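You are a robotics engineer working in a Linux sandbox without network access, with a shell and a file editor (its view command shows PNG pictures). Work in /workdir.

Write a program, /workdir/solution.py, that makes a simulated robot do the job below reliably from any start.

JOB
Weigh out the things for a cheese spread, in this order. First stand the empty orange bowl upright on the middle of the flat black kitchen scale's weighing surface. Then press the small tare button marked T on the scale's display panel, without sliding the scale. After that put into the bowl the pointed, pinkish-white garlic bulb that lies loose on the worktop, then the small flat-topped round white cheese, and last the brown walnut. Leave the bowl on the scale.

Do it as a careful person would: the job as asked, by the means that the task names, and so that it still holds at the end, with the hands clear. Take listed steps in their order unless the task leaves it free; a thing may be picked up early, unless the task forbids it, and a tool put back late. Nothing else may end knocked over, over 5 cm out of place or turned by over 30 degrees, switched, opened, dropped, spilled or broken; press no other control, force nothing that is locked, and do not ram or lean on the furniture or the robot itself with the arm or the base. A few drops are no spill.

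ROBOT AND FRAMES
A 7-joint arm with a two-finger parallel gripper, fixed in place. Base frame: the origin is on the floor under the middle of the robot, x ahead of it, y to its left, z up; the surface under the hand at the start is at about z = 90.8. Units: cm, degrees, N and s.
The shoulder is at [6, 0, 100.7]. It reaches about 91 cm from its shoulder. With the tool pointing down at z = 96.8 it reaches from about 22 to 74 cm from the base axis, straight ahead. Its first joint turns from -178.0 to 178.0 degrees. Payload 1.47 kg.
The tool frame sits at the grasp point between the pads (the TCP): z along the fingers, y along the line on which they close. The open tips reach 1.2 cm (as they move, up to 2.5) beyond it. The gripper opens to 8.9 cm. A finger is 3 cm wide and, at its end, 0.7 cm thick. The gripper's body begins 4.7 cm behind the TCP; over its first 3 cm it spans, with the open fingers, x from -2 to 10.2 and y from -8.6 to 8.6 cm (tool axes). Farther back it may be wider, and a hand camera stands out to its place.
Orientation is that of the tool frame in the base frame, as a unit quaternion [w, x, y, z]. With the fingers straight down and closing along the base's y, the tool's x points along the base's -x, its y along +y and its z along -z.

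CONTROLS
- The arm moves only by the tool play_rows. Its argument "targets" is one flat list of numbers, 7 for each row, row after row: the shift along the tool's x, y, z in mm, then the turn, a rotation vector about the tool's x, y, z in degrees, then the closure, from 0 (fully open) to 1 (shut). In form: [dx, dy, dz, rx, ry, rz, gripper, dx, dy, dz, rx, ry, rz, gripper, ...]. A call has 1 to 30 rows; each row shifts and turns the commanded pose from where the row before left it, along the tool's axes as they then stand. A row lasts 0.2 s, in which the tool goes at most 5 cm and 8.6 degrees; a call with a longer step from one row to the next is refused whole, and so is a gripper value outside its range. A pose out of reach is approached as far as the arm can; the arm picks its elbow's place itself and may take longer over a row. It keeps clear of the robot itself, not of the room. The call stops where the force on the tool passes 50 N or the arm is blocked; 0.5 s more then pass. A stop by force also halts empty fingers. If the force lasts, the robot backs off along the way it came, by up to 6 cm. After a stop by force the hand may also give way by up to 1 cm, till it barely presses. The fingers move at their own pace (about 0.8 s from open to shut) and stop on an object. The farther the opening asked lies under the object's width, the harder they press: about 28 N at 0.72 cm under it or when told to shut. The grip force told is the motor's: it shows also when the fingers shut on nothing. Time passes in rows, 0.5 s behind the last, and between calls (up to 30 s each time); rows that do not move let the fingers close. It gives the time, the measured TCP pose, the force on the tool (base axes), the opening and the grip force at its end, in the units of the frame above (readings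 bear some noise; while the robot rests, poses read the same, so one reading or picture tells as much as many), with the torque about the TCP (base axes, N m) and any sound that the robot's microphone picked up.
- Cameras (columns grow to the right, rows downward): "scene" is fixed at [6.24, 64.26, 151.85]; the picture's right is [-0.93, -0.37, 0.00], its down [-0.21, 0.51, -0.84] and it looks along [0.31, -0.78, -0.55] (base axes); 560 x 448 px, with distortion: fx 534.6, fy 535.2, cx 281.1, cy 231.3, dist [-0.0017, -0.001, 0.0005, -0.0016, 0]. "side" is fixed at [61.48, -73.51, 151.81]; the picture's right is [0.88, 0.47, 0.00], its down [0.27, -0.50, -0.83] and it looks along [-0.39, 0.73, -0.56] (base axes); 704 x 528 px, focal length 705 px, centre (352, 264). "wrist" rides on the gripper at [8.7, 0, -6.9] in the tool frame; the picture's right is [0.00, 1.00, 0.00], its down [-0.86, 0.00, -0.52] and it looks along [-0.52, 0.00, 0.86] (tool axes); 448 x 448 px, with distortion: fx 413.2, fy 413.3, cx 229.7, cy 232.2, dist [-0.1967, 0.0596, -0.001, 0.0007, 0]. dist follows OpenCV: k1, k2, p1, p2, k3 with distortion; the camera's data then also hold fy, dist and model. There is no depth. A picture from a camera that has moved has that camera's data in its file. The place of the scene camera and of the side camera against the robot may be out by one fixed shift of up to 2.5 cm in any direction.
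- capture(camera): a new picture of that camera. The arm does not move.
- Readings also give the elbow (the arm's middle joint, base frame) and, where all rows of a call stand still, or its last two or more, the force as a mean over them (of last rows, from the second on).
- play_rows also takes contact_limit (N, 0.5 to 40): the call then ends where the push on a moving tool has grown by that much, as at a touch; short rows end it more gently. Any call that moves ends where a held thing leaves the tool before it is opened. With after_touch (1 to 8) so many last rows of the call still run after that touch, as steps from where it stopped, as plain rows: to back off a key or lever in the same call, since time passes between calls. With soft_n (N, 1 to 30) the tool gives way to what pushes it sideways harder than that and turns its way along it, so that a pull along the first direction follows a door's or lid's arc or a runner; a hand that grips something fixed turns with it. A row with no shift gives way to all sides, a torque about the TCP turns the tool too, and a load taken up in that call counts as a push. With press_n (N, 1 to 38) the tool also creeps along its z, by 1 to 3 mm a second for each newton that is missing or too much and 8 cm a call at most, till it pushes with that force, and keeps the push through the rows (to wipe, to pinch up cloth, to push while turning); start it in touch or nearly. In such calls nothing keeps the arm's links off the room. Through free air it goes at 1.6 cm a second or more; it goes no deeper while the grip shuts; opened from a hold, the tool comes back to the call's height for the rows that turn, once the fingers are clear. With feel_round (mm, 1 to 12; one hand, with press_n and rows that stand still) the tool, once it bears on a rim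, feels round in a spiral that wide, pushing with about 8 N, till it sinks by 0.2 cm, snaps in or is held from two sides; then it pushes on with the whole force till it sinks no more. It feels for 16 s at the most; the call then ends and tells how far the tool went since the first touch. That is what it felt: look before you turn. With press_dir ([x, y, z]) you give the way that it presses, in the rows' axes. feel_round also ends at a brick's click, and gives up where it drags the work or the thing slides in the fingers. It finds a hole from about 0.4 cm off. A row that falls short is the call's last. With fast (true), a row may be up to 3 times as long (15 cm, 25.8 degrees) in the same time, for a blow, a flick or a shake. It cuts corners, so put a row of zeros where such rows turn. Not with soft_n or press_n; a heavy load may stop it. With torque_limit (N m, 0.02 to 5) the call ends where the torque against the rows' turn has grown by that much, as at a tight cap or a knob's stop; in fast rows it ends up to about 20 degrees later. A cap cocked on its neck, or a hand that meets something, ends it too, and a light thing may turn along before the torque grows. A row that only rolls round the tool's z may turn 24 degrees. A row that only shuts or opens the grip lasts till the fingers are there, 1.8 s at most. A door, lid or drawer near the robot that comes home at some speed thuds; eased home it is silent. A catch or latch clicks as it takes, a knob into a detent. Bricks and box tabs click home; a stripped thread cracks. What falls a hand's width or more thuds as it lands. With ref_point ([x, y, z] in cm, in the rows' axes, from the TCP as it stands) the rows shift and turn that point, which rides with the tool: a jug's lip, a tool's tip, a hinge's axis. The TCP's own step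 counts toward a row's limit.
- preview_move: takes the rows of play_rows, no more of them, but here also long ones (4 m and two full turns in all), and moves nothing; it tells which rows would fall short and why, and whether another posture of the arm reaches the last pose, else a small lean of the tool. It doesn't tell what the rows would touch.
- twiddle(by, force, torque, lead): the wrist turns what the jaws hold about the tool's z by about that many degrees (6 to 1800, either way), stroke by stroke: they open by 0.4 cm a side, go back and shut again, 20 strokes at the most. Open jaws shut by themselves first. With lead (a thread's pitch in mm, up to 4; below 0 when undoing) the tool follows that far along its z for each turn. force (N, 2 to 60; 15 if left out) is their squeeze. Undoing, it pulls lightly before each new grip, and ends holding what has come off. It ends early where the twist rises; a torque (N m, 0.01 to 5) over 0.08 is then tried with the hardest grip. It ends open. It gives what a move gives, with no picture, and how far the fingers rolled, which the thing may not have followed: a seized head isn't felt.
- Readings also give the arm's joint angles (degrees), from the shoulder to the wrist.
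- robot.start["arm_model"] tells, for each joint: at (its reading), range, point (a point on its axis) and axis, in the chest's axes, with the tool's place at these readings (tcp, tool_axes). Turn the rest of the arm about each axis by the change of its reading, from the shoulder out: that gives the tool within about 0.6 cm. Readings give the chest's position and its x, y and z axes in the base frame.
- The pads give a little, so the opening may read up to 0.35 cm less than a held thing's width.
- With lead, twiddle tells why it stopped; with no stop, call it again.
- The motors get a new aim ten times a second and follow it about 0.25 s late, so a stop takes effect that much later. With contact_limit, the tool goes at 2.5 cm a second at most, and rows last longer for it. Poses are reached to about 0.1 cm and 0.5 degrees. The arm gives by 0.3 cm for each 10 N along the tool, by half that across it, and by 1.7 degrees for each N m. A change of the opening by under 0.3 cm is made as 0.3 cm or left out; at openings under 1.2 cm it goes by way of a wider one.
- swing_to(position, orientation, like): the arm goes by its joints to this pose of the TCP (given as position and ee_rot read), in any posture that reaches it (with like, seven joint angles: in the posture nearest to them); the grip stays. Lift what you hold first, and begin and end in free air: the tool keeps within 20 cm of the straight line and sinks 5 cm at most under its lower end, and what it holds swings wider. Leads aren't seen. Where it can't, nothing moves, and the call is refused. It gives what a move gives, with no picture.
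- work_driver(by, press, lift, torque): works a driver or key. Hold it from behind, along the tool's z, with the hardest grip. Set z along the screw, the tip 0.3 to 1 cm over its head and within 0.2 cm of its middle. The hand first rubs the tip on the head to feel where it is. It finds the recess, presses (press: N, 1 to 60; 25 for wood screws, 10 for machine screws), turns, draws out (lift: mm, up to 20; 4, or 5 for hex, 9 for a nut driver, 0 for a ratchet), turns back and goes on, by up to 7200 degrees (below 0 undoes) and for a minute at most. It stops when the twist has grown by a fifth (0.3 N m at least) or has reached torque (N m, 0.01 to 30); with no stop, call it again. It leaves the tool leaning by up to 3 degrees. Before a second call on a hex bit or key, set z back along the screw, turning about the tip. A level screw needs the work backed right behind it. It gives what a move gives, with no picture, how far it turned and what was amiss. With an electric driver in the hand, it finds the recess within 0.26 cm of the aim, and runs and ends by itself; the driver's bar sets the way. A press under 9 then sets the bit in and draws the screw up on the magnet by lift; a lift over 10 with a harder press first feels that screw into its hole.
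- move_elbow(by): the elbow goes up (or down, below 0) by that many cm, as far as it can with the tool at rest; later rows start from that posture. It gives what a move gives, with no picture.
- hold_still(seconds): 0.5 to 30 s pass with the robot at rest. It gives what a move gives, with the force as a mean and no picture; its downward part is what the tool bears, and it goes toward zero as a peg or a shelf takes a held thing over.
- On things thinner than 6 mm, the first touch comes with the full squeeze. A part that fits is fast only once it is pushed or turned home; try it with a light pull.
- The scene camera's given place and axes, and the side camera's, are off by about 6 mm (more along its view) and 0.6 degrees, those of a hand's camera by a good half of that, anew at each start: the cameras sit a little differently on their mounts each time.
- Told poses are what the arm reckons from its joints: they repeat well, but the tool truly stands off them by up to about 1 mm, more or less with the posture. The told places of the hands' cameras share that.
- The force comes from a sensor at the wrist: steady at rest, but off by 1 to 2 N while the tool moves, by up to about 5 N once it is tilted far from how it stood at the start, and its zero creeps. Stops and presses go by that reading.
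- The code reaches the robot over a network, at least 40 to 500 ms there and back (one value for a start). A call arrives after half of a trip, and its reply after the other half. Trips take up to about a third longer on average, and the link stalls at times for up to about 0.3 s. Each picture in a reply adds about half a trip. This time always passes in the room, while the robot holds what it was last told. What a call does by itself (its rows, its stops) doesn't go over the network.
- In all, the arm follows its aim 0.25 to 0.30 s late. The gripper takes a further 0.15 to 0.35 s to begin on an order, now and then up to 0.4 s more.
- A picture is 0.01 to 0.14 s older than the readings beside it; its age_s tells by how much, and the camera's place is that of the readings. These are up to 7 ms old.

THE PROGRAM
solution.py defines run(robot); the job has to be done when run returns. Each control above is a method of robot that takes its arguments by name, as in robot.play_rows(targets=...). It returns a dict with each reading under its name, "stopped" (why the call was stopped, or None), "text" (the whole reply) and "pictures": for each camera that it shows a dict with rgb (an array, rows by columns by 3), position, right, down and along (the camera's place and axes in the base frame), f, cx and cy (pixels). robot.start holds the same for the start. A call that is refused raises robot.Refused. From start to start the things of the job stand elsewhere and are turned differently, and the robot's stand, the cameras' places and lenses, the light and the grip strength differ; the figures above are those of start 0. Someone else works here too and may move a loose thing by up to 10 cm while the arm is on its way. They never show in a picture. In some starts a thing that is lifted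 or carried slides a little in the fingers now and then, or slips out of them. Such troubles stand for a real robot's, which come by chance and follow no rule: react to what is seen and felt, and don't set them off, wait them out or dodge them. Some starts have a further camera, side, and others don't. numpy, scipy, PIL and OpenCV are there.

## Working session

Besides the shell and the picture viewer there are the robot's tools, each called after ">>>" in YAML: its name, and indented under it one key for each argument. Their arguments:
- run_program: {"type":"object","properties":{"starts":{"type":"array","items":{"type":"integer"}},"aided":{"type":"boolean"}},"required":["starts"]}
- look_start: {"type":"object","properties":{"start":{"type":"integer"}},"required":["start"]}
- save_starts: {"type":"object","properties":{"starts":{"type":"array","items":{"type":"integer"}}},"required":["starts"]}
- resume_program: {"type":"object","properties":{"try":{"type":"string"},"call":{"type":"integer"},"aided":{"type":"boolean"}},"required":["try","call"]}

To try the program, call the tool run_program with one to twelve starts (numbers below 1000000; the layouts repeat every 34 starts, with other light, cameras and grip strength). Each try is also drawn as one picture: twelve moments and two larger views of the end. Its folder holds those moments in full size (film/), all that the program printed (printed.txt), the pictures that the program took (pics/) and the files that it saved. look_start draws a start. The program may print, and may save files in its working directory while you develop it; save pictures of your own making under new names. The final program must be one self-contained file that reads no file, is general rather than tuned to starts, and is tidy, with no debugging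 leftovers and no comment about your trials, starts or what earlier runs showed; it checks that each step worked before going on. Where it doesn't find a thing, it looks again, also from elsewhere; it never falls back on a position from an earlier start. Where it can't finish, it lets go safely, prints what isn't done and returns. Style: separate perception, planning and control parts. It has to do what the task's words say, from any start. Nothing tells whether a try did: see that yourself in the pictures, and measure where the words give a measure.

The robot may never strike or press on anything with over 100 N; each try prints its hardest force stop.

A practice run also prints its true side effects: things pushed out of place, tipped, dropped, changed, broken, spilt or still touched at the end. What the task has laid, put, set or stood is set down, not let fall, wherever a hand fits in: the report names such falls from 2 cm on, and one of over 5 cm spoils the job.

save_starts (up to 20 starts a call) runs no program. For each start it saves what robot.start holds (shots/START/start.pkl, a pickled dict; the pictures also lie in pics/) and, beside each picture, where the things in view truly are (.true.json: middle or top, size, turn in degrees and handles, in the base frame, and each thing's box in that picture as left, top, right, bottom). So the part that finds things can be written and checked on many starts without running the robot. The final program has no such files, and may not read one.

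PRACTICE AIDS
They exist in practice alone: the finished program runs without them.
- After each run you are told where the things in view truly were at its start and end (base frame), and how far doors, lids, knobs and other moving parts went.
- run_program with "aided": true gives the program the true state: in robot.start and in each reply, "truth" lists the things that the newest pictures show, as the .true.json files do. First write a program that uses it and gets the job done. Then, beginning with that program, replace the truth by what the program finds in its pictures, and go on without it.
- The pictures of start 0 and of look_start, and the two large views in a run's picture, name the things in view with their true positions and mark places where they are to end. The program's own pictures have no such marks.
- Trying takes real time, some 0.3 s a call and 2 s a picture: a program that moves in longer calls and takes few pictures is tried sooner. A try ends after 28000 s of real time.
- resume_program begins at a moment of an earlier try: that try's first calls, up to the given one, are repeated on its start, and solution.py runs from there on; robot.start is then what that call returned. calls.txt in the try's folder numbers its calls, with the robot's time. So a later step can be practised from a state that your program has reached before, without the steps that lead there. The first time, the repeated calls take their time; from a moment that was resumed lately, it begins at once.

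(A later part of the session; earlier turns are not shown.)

>>> run_program:
  starts: [250,251,252,253,254,255,256,257,258,259,260,261]

```text
start 250: the program ran to its end; ended at 350 s after 207 calls; force stops 0; side effects: none; picture: runs/049_start250/film.png
truly, at the start (base frame, cm): cereal bowl middle [54.9, 5.5, 94.9], turned -175.0 degrees; kitchen scale pan top [55.3, 22.2, 93.2], turned -90.0 degrees; kitchen scale tare button middle [44.9, 16.7, 93.3], slid to -0.0 (shut 0.0, open 0.2); garlic middle [40.1, -0.9, 93.7], turned 108.0 degrees; goat cheese middle [45.7, -35.1, 92.9], turned 101.0 degrees; walnut middle [53.2, -16.4, 92.5], turned 20.0 degrees; kitchen scale middle [53.5, 22.2, 92.3], turned -90.0 degrees
truly, at the end (base frame, cm): cereal bowl middle [55.3, 22.4, 96.7], turned -161.0 degrees; kitchen scale pan top [55.3, 22.2, 93.2], turned -90.0 degrees; kitchen scale tare button middle [44.9, 16.7, 93.3], slid to -0.0 (shut 0.0, open 0.2); garlic middle [56.5, 22.9, 97.0], turned 133.0 degrees; goat cheese middle [53.2, 21.7, 98.1], turned 161.0 degrees; walnut middle [57.5, 19.8, 97.2], turned 7.0 degrees; kitchen scale middle [53.5, 22.2, 92.3], turned -90.0 degrees; garlic jar lid middle [82.5, 8.6, 107.0], turned -180.0 degrees; wooden spoon middle [83.7, 35.5, 107.8], turned 180.0 degrees; garlic jar middle [82.5, 8.6, 98.4], turned -180.0 degrees; garlic middle [82.2, 12.0, 94.0], turned 27.0 degrees
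truly, parts that move: kitchen scale tare button slides from 0 (shut) to 2 (open) mm: -0 at the start, -0 to 2 on the way, -0 at the end
Done: the bowl stands on the tared scale with the garlic, the cheese and the walnut in it.

start 251: the program ran to its end; ended at 346 s after 225 calls; force stops 0; side effects: none; picture: runs/049_start251/film.png
truly, at the start (base frame, cm): cereal bowl middle [51.7, 2.8, 93.8], turned 80.0 degrees; kitchen scale pan top [53.5, 21.6, 92.1], turned -92.0 degrees; kitchen scale tare button middle [42.9, 16.5, 92.2], slid to -0.0 (shut 0.0, open 0.2); garlic middle [50.0, -31.8, 92.6], turned -44.0 degrees; goat cheese middle [37.8, -26.3, 91.8], turned -86.0 degrees; walnut middle [48.7, -12.1, 91.4], turned 28.0 degrees
truly, at the end (base frame, cm): cereal bowl middle [53.5, 21.4, 95.6], turned 125.0 degrees; kitchen scale pan top [53.5, 21.6, 92.1], turned -92.0 degrees; kitchen scale tare button middle [42.9, 16.5, 92.2], slid to -0.0 (shut 0.0, open 0.2); garlic middle [54.8, 22.5, 95.9], turned 36.0 degrees; goat cheese middle [51.8, 21.0, 96.6], turned -29.0 degrees; walnut middle [56.5, 19.5, 96.2], turned 13.0 degrees; kitchen scale middle [51.7, 21.7, 91.2], turned -92.0 degrees; garlic jar lid middle [80.2, 5.5, 105.9], turned 178.0 degrees; wooden spoon middle [82.3, 32.4, 106.7], turned 178.0 degrees; garlic jar middle [80.2, 5.5, 97.3], turned 178.0 degrees; garlic middle [80.0, 9.0, 92.9], turned 25.0 degrees
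truly, parts that move: kitchen scale tare button slides from 0 (shut) to 2 (open) mm: -0 at the start, -0 to 2 on the way, -0 at the end; pan cupboard right door turns from 0 (shut) to 92 (open) degrees: 0 at the start, 0 to 0 on the way, 0 at the end
Trying to stand the bowl on the middle of the scale: the bowl does not seem to be where it was.
Done: the bowl stands on the tared scale with the garlic, the cheese and the walnut in it.

start 252: the program ran to its end; ended at 296 s after 206 calls; force stops 0; side effects: none; picture: runs/049_start252/film.png
truly, at the start (base frame, cm): cereal bowl middle [44.8, 29.8, 94.0], turned 103.0 degrees; kitchen scale pan top [20.1, 46.2, 92.3], turned -46.0 degrees; kitchen scale tare button middle [16.5, 35.0, 92.4], slid to -0.0 (shut 0.0, open 0.2); garlic middle [29.1, 14.7, 92.8], turned 33.0 degrees; goat cheese middle [67.0, 4.5, 92.0], turned 26.0 degrees; walnut middle [38.4, 11.6, 91.6], turned 135.0 degrees; kitchen scale middle [18.8, 44.9, 91.4], turned -46.0 degrees; garlic jar lid middle [47.8, 56.7, 106.1], turned -136.0 degrees; herb tin middle [61.3, 19.3, 92.8], turned -136.0 degrees; garlic jar middle [47.8, 56.7, 97.5], turned -136.0 degrees
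truly, at the end (base frame, cm): cereal bowl middle [19.8, 46.0, 95.8], turned 133.0 degrees; kitchen scale pan top [20.1, 46.2, 92.3], turned -46.0 degrees; kitchen scale tare button middle [16.5, 35.0, 92.4], slid to -0.0 (shut 0.0, open 0.2); garlic middle [19.3, 47.8, 96.2], turned 116.0 degrees; goat cheese middle [19.6, 44.5, 96.8], turned 137.0 degrees; walnut middle [17.8, 49.8, 98.0], turned -76.0 degrees; kitchen scale middle [18.8, 44.9, 91.4], turned -46.0 degrees; garlic jar lid middle [47.8, 56.7, 106.1], turned -136.0 degrees; wooden spoon middle [29.8, 76.9, 106.9], turned -136.0 degrees; garlic jar middle [47.8, 56.7, 97.5], turned -136.0 degrees; garlic middle [45.2, 59.0, 93.0], turned 71.0 degrees
truly, parts that move: kitchen scale tare button slides from 0 (shut) to 2 (open) mm: -0 at the start, -0 to 2 on the way, -0 at the end
Done: the bowl stands on the tared scale with the garlic, the cheese and the walnut in it.

start 253: the program ran to its end; ended at 311 s after 209 calls; force stops 0; side effects: none; picture: runs/049_start253/film.png
truly, at the start (base frame, cm): cereal bowl middle [17.6, 40.1, 94.5], turned 20.0 degrees; kitchen scale pan top [7.0, 57.1, 92.8], turned -46.0 degrees; kitchen scale tare button middle [3.4, 45.9, 92.9], slid to -0.0 (shut 0.0, open 0.2); garlic middle [35.7, 8.1, 93.3], turned -145.0 degrees; goat cheese middle [39.1, 19.0, 92.5], turned -114.0 degrees; walnut middle [30.8, 30.6, 92.2], turned 77.0 degrees; garlic jar lid middle [45.2, 56.8, 106.6], turned -136.0 degrees; herb tin middle [48.1, 30.1, 93.3], turned -136.0 degrees; garlic jar middle [45.2, 56.8, 98.0], turned -136.0 degrees
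truly, at the end (base frame, cm): cereal bowl middle [6.9, 57.1, 96.3], turned 34.0 degrees; kitchen scale pan top [7.0, 57.1, 92.8], turned -46.0 degrees; kitchen scale tare button middle [3.4, 45.9, 92.9], slid to -0.0 (shut 0.0, open 0.2); garlic middle [7.5, 58.8, 96.7], turned -62.0 degrees; goat cheese middle [6.3, 55.6, 97.3], turned -37.0 degrees; walnut middle [10.5, 58.0, 97.2], turned 71.0 degrees; kitchen scale middle [5.7, 55.9, 91.9], turned -46.0 degrees; wooden spoon middle [27.3, 77.0, 107.4], turned -136.0 degrees; garlic jar lid middle [45.2, 56.8, 106.6], turned -136.0 degrees; short spatula middle [34.3, 78.1, 104.6], turned -136.0 degrees; utensil pot middle [31.0, 77.9, 99.0], turned -136.0 degrees
truly, parts that move: kitchen scale tare button slides from 0 (shut) to 2 (open) mm: -0 at the start, -0 to 2 on the way, -0 at the end; air fryer timer dial turns from 0 (shut) to 270 (open) degrees: 0 at the start, 0 to 0 on the way, 0 at the end
Done: the bowl stands on the tared scale with the garlic, the cheese and the walnut in it.

start 254: the program ran to its end; ended at 303 s after 210 calls; force stops 0; side effects: none; picture: runs/049_start254/film.png
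truly, at the start (base frame, cm): cereal bowl middle [32.6, 23.2, 95.5], turned -39.0 degrees; kitchen scale pan top [21.4, 44.8, 93.8], turned -45.0 degrees; kitchen scale tare button middle [17.8, 33.6, 93.9], slid to -0.0 (shut 0.0, open 0.2); garlic middle [56.4, -4.4, 94.3], turned 17.0 degrees; goat cheese middle [51.4, 23.4, 93.5], turned 124.0 degrees; walnut middle [46.8, 17.2, 93.1], turned 16.0 degrees
truly, at the end (base frame, cm): cereal bowl middle [21.3, 44.8, 97.3], turned -10.0 degrees; kitchen scale pan top [21.4, 44.8, 93.8], turned -45.0 degrees; kitchen scale tare button middle [17.8, 33.6, 93.9], slid to -0.0 (shut 0.0, open 0.2); garlic middle [21.5, 46.1, 97.6], turned 106.0 degrees; goat cheese middle [20.3, 42.9, 98.6], turned 166.0 degrees; walnut middle [19.8, 48.3, 99.6], turned 112.0 degrees; kitchen scale middle [20.1, 43.5, 92.9], turned -45.0 degrees; garlic jar lid middle [46.8, 57.7, 107.6], turned -135.0 degrees; garlic jar middle [46.8, 57.7, 99.0], turned -135.0 degrees; garlic middle [44.2, 60.0, 94.6], turned 71.0 degrees
truly, parts that move: kitchen scale tare button slides from 0 (shut) to 2 (open) mm: -0 at the start, -0 to 2 on the way, -0 at the end
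Done: the bowl stands on the tared scale with the garlic, the cheese and the walnut in it.

start 255: the program ran to its end; ended at 398 s after 246 calls; force stops 0; side effects: none; picture: runs/049_start255/film.png
truly, at the start (base frame, cm): cereal bowl middle [40.3, 32.9, 93.6], turned -132.0 degrees; kitchen scale pan top [26.0, 50.7, 91.9], turned -48.0 degrees; kitchen scale tare button middle [22.0, 39.7, 92.0], slid to -0.0 (shut 0.0, open 0.2); garlic middle [58.1, -1.9, 92.4], turned 172.0 degrees; goat cheese middle [56.7, 13.8, 91.6], turned 154.0 degrees; walnut middle [72.7, 12.4, 91.3], turned 15.0 degrees; kitchen scale middle [24.7, 49.5, 91.0], turned -48.0 degrees
truly, at the end (base frame, cm): cereal bowl middle [26.0, 50.7, 95.4], turned -101.0 degrees; kitchen scale pan top [26.0, 50.7, 91.9], turned -48.0 degrees; kitchen scale tare button middle [22.0, 39.7, 92.0], slid to -0.0 (shut 0.0, open 0.2); garlic middle [26.5, 52.3, 95.7], turned -67.0 degrees; goat cheese middle [24.9, 49.2, 96.6], turned -161.0 degrees; walnut middle [29.6, 51.6, 96.5], turned 53.0 degrees; kitchen scale middle [24.7, 49.5, 91.0], turned -48.0 degrees; wooden spoon middle [41.0, 76.6, 106.5], turned -139.0 degrees; garlic jar lid middle [58.1, 55.7, 105.7], turned -138.0 degrees; garlic jar middle [58.1, 55.7, 97.1], turned -138.0 degrees
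truly, parts that move: kitchen scale tare button slides from 0 (shut) to 2 (open) mm: -0 at the start, -0 to 2 on the way, -0 at the end
Trying to put the cheese into the bowl: a move did not reach its end (stopped in row 8: the held thing left the tool; the commanded pose is now the measured one).
Done: the bowl stands on the tared scale with the garlic, the cheese and the walnut in it.

start 256: the program ran to its end; ended at 425 s after 246 calls; force stops 0; side effects: none; picture: runs/049_start256/film.png
truly, at the start (base frame, cm): cereal bowl middle [32.3, 32.9, 95.2], turned 48.0 degrees; kitchen scale pan top [20.0, 49.4, 93.5], turned -39.0 degrees; kitchen scale tare button middle [17.7, 37.9, 93.6], slid to -0.0 (shut 0.0, open 0.2); garlic middle [58.5, 12.5, 94.0], turned -102.0 degrees; goat cheese middle [55.0, 3.2, 93.2], turned 83.0 degrees; walnut middle [44.6, 26.0, 92.8], turned 36.0 degrees; kitchen scale middle [18.9, 48.1, 92.6], turned -39.0 degrees; garlic jar lid middle [45.0, 64.2, 107.3], turned -129.0 degrees
truly, at the end (base frame, cm): cereal bowl middle [19.6, 49.6, 97.0], turned 78.0 degrees; kitchen scale pan top [20.0, 49.4, 93.5], turned -39.0 degrees; kitchen scale tare button middle [17.7, 37.9, 93.6], slid to -0.0 (shut 0.0, open 0.2); garlic middle [20.0, 51.2, 97.3], turned -62.0 degrees; goat cheese middle [18.7, 48.0, 98.1], turned 116.0 degrees; walnut middle [23.0, 51.6, 98.7], turned 42.0 degrees; kitchen scale middle [18.9, 48.1, 92.6], turned -39.0 degrees; garlic jar lid middle [45.0, 64.2, 107.3], turned -129.0 degrees; garlic jar middle [45.0, 64.2, 98.7], turned -129.0 degrees; wooden spoon middle [24.8, 82.2, 108.1], turned -130.0 degrees; garlic middle [42.1, 66.2, 94.3], turned 78.0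 degrees
truly, parts that move: kitchen scale tare button slides from 0 (shut) to 2 (open) mm: -0 at the start, -0 to 2 on the way, -0 at the end
Trying to put the cheese into the bowl: a move did not reach its end (stopped in row 5: the held thing left the tool; the commanded pose is now the measured one).
Done: the bowl stands on the tared scale with the garlic, the cheese and the walnut in it.

start 257: the program ran to its end; ended at 298 s after 208 calls; force stops 0; side effects: walnut was let fall 2 cm into its place; picture: runs/049_start257/film.png
truly, at the start (base frame, cm): cereal bowl middle [58.6, 22.8, 95.0], turned 107.0 degrees; kitchen scale pan top [38.5, 37.1, 93.3], turned -51.0 degrees; kitchen scale tare button middle [33.8, 26.3, 93.4], slid to -0.0 (shut 0.0, open 0.2); garlic middle [53.6, -1.8, 93.8], turned -168.0 degrees; goat cheese middle [66.0, -1.3, 93.0], turned -1.0 degrees; walnut middle [79.0, -4.2, 92.6], turned 128.0 degrees
truly, at the end (base frame, cm): cereal bowl middle [38.2, 37.1, 96.8], turned 136.0 degrees; kitchen scale pan top [38.5, 37.1, 93.3], turned -51.0 degrees; kitchen scale tare button middle [33.8, 26.3, 93.4], slid to -0.0 (shut 0.0, open 0.2); garlic middle [39.6, 38.3, 97.2], turned -89.0 degrees; goat cheese middle [37.4, 35.7, 97.9], turned 47.0 degrees; walnut middle [37.0, 40.4, 97.7], turned 161.0 degrees; kitchen scale middle [37.1, 36.0, 92.4], turned -51.0 degrees; garlic jar lid middle [61.9, 51.5, 107.1], turned -141.0 degrees; garlic jar middle [61.9, 51.5, 98.5], turned -141.0 degrees; garlic middle [59.5, 54.0, 94.1], turned 66.0 degrees
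truly, parts that move: kitchen scale tare button slides from 0 (shut) to 2 (open) mm: -0 at the start, -0 to 2 on the way, -0 at the end; air fryer drawer slides from 0 (shut) to 210 (open) mm: 0 at the start, 0 to 0 on the way, 0 at the end
Done: the bowl stands on the tared scale with the garlic, the cheese and the walnut in it.

start 258: the program ran to its end; ended at 361 s after 264 calls; force stops 0; side effects: none; picture: runs/049_start258/film.png
truly, at the start (base frame, cm): cereal bowl middle [26.6, 28.0, 93.8], turned -27.0 degrees; kitchen scale pan top [11.6, 50.3, 92.1], turned -41.0 degrees; kitchen scale tare button middle [8.9, 38.8, 92.2], slid to -0.0 (shut 0.0, open 0.2); garlic middle [51.2, 13.6, 92.6], turned 46.0 degrees; goat cheese middle [57.1, -1.2, 91.8], turned -162.0 degrees; walnut middle [42.2, 38.4, 91.4], turned -12.0 degrees; garlic jar lid middle [49.4, 60.0, 105.9], turned -131.0 degrees; herb tin middle [54.8, 26.7, 92.6], turned -131.0 degrees; garlic jar middle [49.4, 60.0, 97.3], turned -131.0 degrees; kitchen scale middle [10.5, 48.9, 91.2], turned -41.0 degrees; garlic middle [53.8, 57.7, 92.6], turned -54.0 degrees; garlic middle [46.7, 62.1, 92.9], turned 75.0 degrees
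truly, at the end (base frame, cm): cereal bowl middle [11.6, 50.3, 95.6], turned 3.0 degrees; kitchen scale pan top [11.6, 50.3, 92.1], turned -41.0 degrees; kitchen scale tare button middle [8.9, 38.8, 92.2], slid to -0.0 (shut 0.0, open 0.2); garlic middle [11.6, 51.7, 95.9], turned 112.0 degrees; goat cheese middle [11.3, 48.3, 96.8], turned -159.0 degrees; walnut middle [9.8, 53.7, 97.5], turned 120.0 degrees; kitchen scale middle [10.5, 48.9, 91.2], turned -41.0 degrees
truly, parts that move: kitchen scale tare button slides from 0 (shut) to 2 (open) mm: -0 at the start, -0 to 2 on the way, -0 at the end
Trying to stand the bowl on the middle of the scale: the bowl does not seem to be where it was.
Trying to put the cheese into the bowl: a move did not reach its end (stopped in row 8: the held thing left the tool; the commanded pose is now the measured one).
Done: the bowl stands on the tared scale with the garlic, the cheese and the walnut in it.

start 259: the program ran to its end; ended at 362 s after 210 calls; force stops 0; side effects: none; picture: runs/049_start259/film.png
truly, at the start (base frame, cm): cereal bowl middle [46.3, 10.7, 94.6], turned 65.0 degrees; kitchen scale pan top [38.1, 30.2, 92.9], turned -87.0 degrees; kitchen scale tare button middle [28.0, 24.2, 93.0], slid to -0.0 (shut 0.0, open 0.2); garlic middle [35.7, -29.9, 93.4], turned 138.0 degrees; goat cheese middle [42.9, -21.8, 92.6], turned 93.0 degrees; walnut middle [40.9, -8.7, 92.2], turned -148.0 degrees; herb tin middle [51.1, -17.3, 93.4], turned 3.0 degrees; garlic jar lid middle [73.6, 9.8, 106.7], turned -177.0 degrees
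truly, at the end (base frame, cm): cereal bowl middle [38.0, 30.1, 96.4], turned 98.0 degrees; kitchen scale pan top [38.1, 30.2, 92.9], turned -87.0 degrees; kitchen scale tare button middle [28.0, 24.2, 93.0], slid to -0.0 (shut 0.0, open 0.2); garlic middle [39.1, 31.3, 96.7], turned -97.0 degrees; goat cheese middle [36.2, 29.1, 97.6], turned 106.0 degrees; walnut middle [42.0, 30.5, 98.1], turned -171.0 degrees; kitchen scale middle [36.3, 30.1, 92.0], turned -87.0 degrees
truly, parts that move: kitchen scale tare button slides from 0 (shut) to 2 (open) mm: -0 at the start, -0 to 2 on the way, -0 at the end
Done: the bowl stands on the tared scale with the garlic, the cheese and the walnut in it.

start 260: the program ran to its end; ended at 339 s after 212 calls; force stops 0; side effects: none; picture: runs/049_start260/film.png
truly, at the start (base frame, cm): cereal bowl middle [37.2, 20.8, 94.6], turned -35.0 degrees; kitchen scale pan top [28.5, 37.8, 92.9], turned -41.0 degrees; kitchen scale tare button middle [25.7, 26.3, 93.0], slid to -0.0 (shut 0.0, open 0.2); garlic middle [62.7, 20.2, 93.4], turned -29.0 degrees; goat cheese middle [59.0, -4.1, 92.6], turned 80.0 degrees; walnut middle [63.2, 8.9, 92.3], turned -20.0 degrees; herb tin middle [71.6, 14.1, 93.4], turned -131.0 degrees
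truly, at the end (base frame, cm): cereal bowl middle [28.1, 38.0, 96.4], turned -4.0 degrees; kitchen scale pan top [28.5, 37.8, 92.9], turned -41.0 degrees; kitchen scale tare button middle [25.7, 26.3, 93.0], slid to -0.0 (shut 0.0, open 0.2); garlic middle [29.0, 39.0, 96.7], turned 75.0 degrees; goat cheese middle [26.4, 36.8, 97.8], turned 128.0 degrees; walnut middle [31.4, 36.7, 97.0], turned 41.0 degrees; kitchen scale middle [27.3, 36.4, 92.0], turned -41.0 degrees; garlic jar lid middle [48.4, 56.5, 106.7], turned -131.0 degrees; garlic jar middle [48.4, 56.5, 98.1], turned -131.0 degrees; garlic middle [45.6, 58.6, 93.7], turned 75.0 degrees
truly, parts that move: kitchen scale tare button slides from 0 (shut) to 2 (open) mm: -0 at the start, -0 to 2 on the way, -0 at the end
Done: the bowl stands on the tared scale with the garlic, the cheese and the walnut in it.

start 261: the program ran to its end; ended at 337 s after 226 calls; force stops 0; side effects: none; picture: runs/049_start261/film.png
truly, at the start (base frame, cm): cereal bowl middle [39.7, 39.6, 95.0], turned 20.0 degrees; kitchen scale pan top [28.1, 58.2, 93.3], turned -47.0 degrees; kitchen scale tare button middle [24.3, 47.1, 93.4], slid to -0.0 (shut 0.0, open 0.2); garlic middle [50.1, 15.1, 93.8], turned -178.0 degrees; goat cheese middle [57.6, 8.4, 93.0], turned 128.0 degrees; walnut middle [53.7, 34.1, 92.7], turned -85.0 degrees
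truly, at the end (base frame, cm): cereal bowl middle [27.5, 58.2, 96.8], turned 52.0 degrees; kitchen scale pan top [28.1, 58.2, 93.3], turned -47.0 degrees; kitchen scale tare button middle [24.3, 47.1, 93.4], slid to -0.0 (shut 0.0, open 0.2); garlic middle [27.9, 59.8, 97.2], turned -64.0 degrees; goat cheese middle [26.6, 56.5, 98.0], turned 168.0 degrees; walnut middle [31.3, 59.6, 98.5], turned -146.0 degrees; kitchen scale middle [26.8, 57.0, 92.4], turned -47.0 degrees; wooden spoon middle [39.9, 76.2, 108.0], turned -137.0 degrees; garlic jar lid middle [57.5, 55.8, 107.1], turned -137.0 degrees; short spatula middle [46.9, 77.1, 105.2], turned -137.0 degrees; utensil pot middle [43.6, 77.0, 99.5], turned -137.0 degrees; long spatula middle [46.3, 79.5, 107.3], turned -137.0 degrees; garlic jar middle [57.5, 55.8, 98.5], turned -137.0 degrees; garlic middle [55.0, 58.1, 94.1], turned 70.0 degrees
truly, parts that move: kitchen scale tare button slides from 0 (shut) to 2 (open) mm: -0 at the start, -0 to 2 on the way, -0 at the end; cooker timer knob turns from 0 (shut) to 300 (open) degrees: 0 at the start, 0 to 0 on the way, 0 at the end; plate warmer knob turns from 0 (shut) to 160 (open) degrees: 0 at the start, 0 to 0 on the way, 0 at the end
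Trying to stand the bowl on the middle of the scale: the bowl does not seem to be where it was.
Done: the bowl stands on the tared scale with the garlic, the cheese and the walnut in it.
```

```bash
cd /workdir && cmp solution.py dev/final_v9.py && cmp solution.py runs/049_start261/solution.py && echo same && awk 'length>120' solution.py | wc -l && grep -cE "open\(|pickle|imwrite|truth|np\.load|np\.save" solution.py; sed -n '/^def bowl_spots/,/hand, outward/p' solution.py
```

```text
same
0
0
def bowl_spots(kind, outward, contents):
    """Spots for a thing, against the bowl's base, and a cost that grows away from where it is wanted."""
    spots = np.array([(x, y, 0.0) for x, y in product(np.arange(-4.2, 4.3, 0.3), repeat=2)])
    spots = spots[level_distance(spots, 0.0) < (4.1 if kind is WALNUT else 3.7)]
    if kind is GARLIC:
        return spots, 1.8 * level_distance(spots, 1.5 * heading(outward))
    if kind is CHEESE:
        return spots, 0.6 * np.maximum(spots @ heading(outward), 0)
    far_side_full = len(contents) > 0 and contents.mean(0) @ heading(outward) > 1.0
    side = outward + 180 if far_side_full else outward
    return spots, 2.0 * np.min([level_distance(spots, 3.9 * heading(side + aside)) for aside in (-40, 40)], axis=0)


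def bowl_places(terrain, bowl, contents, kind, grip, release):
    """The lowest poses in the bowl for a held thing at which the fingers can still open.

    The garlic goes in upright and to the far side; the cheese goes in aslant, so that it settles before the garlic;
    the walnut goes between the garlic and the wall, away from the cheese, where the fingers can bring it deepest.
    """
    hand, outward = hand_points(release) - grip.middle, azimuth(bowl)
```

View /workdir/runs/049_start258/film.png

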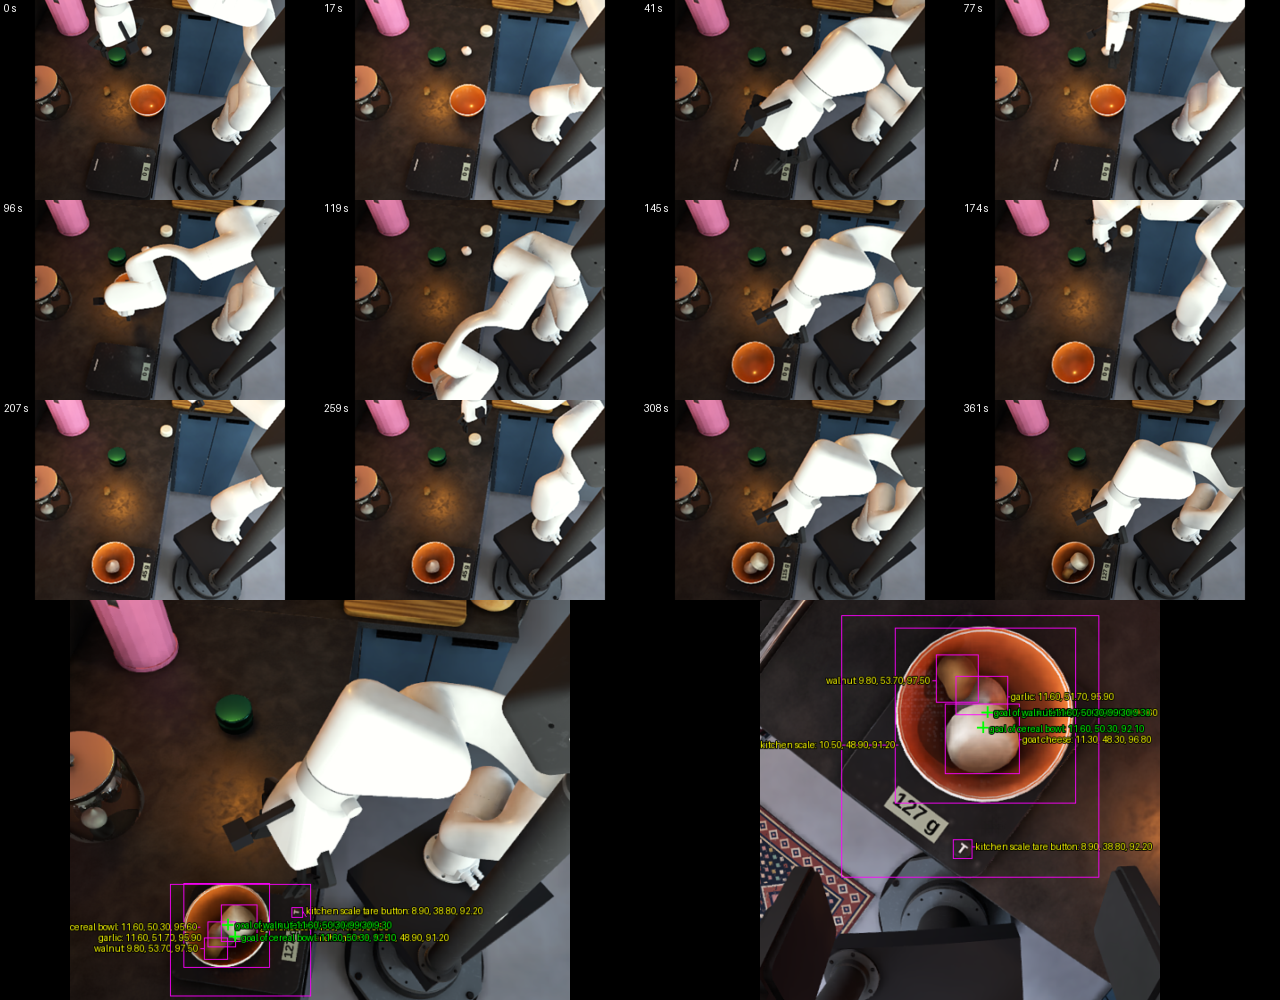

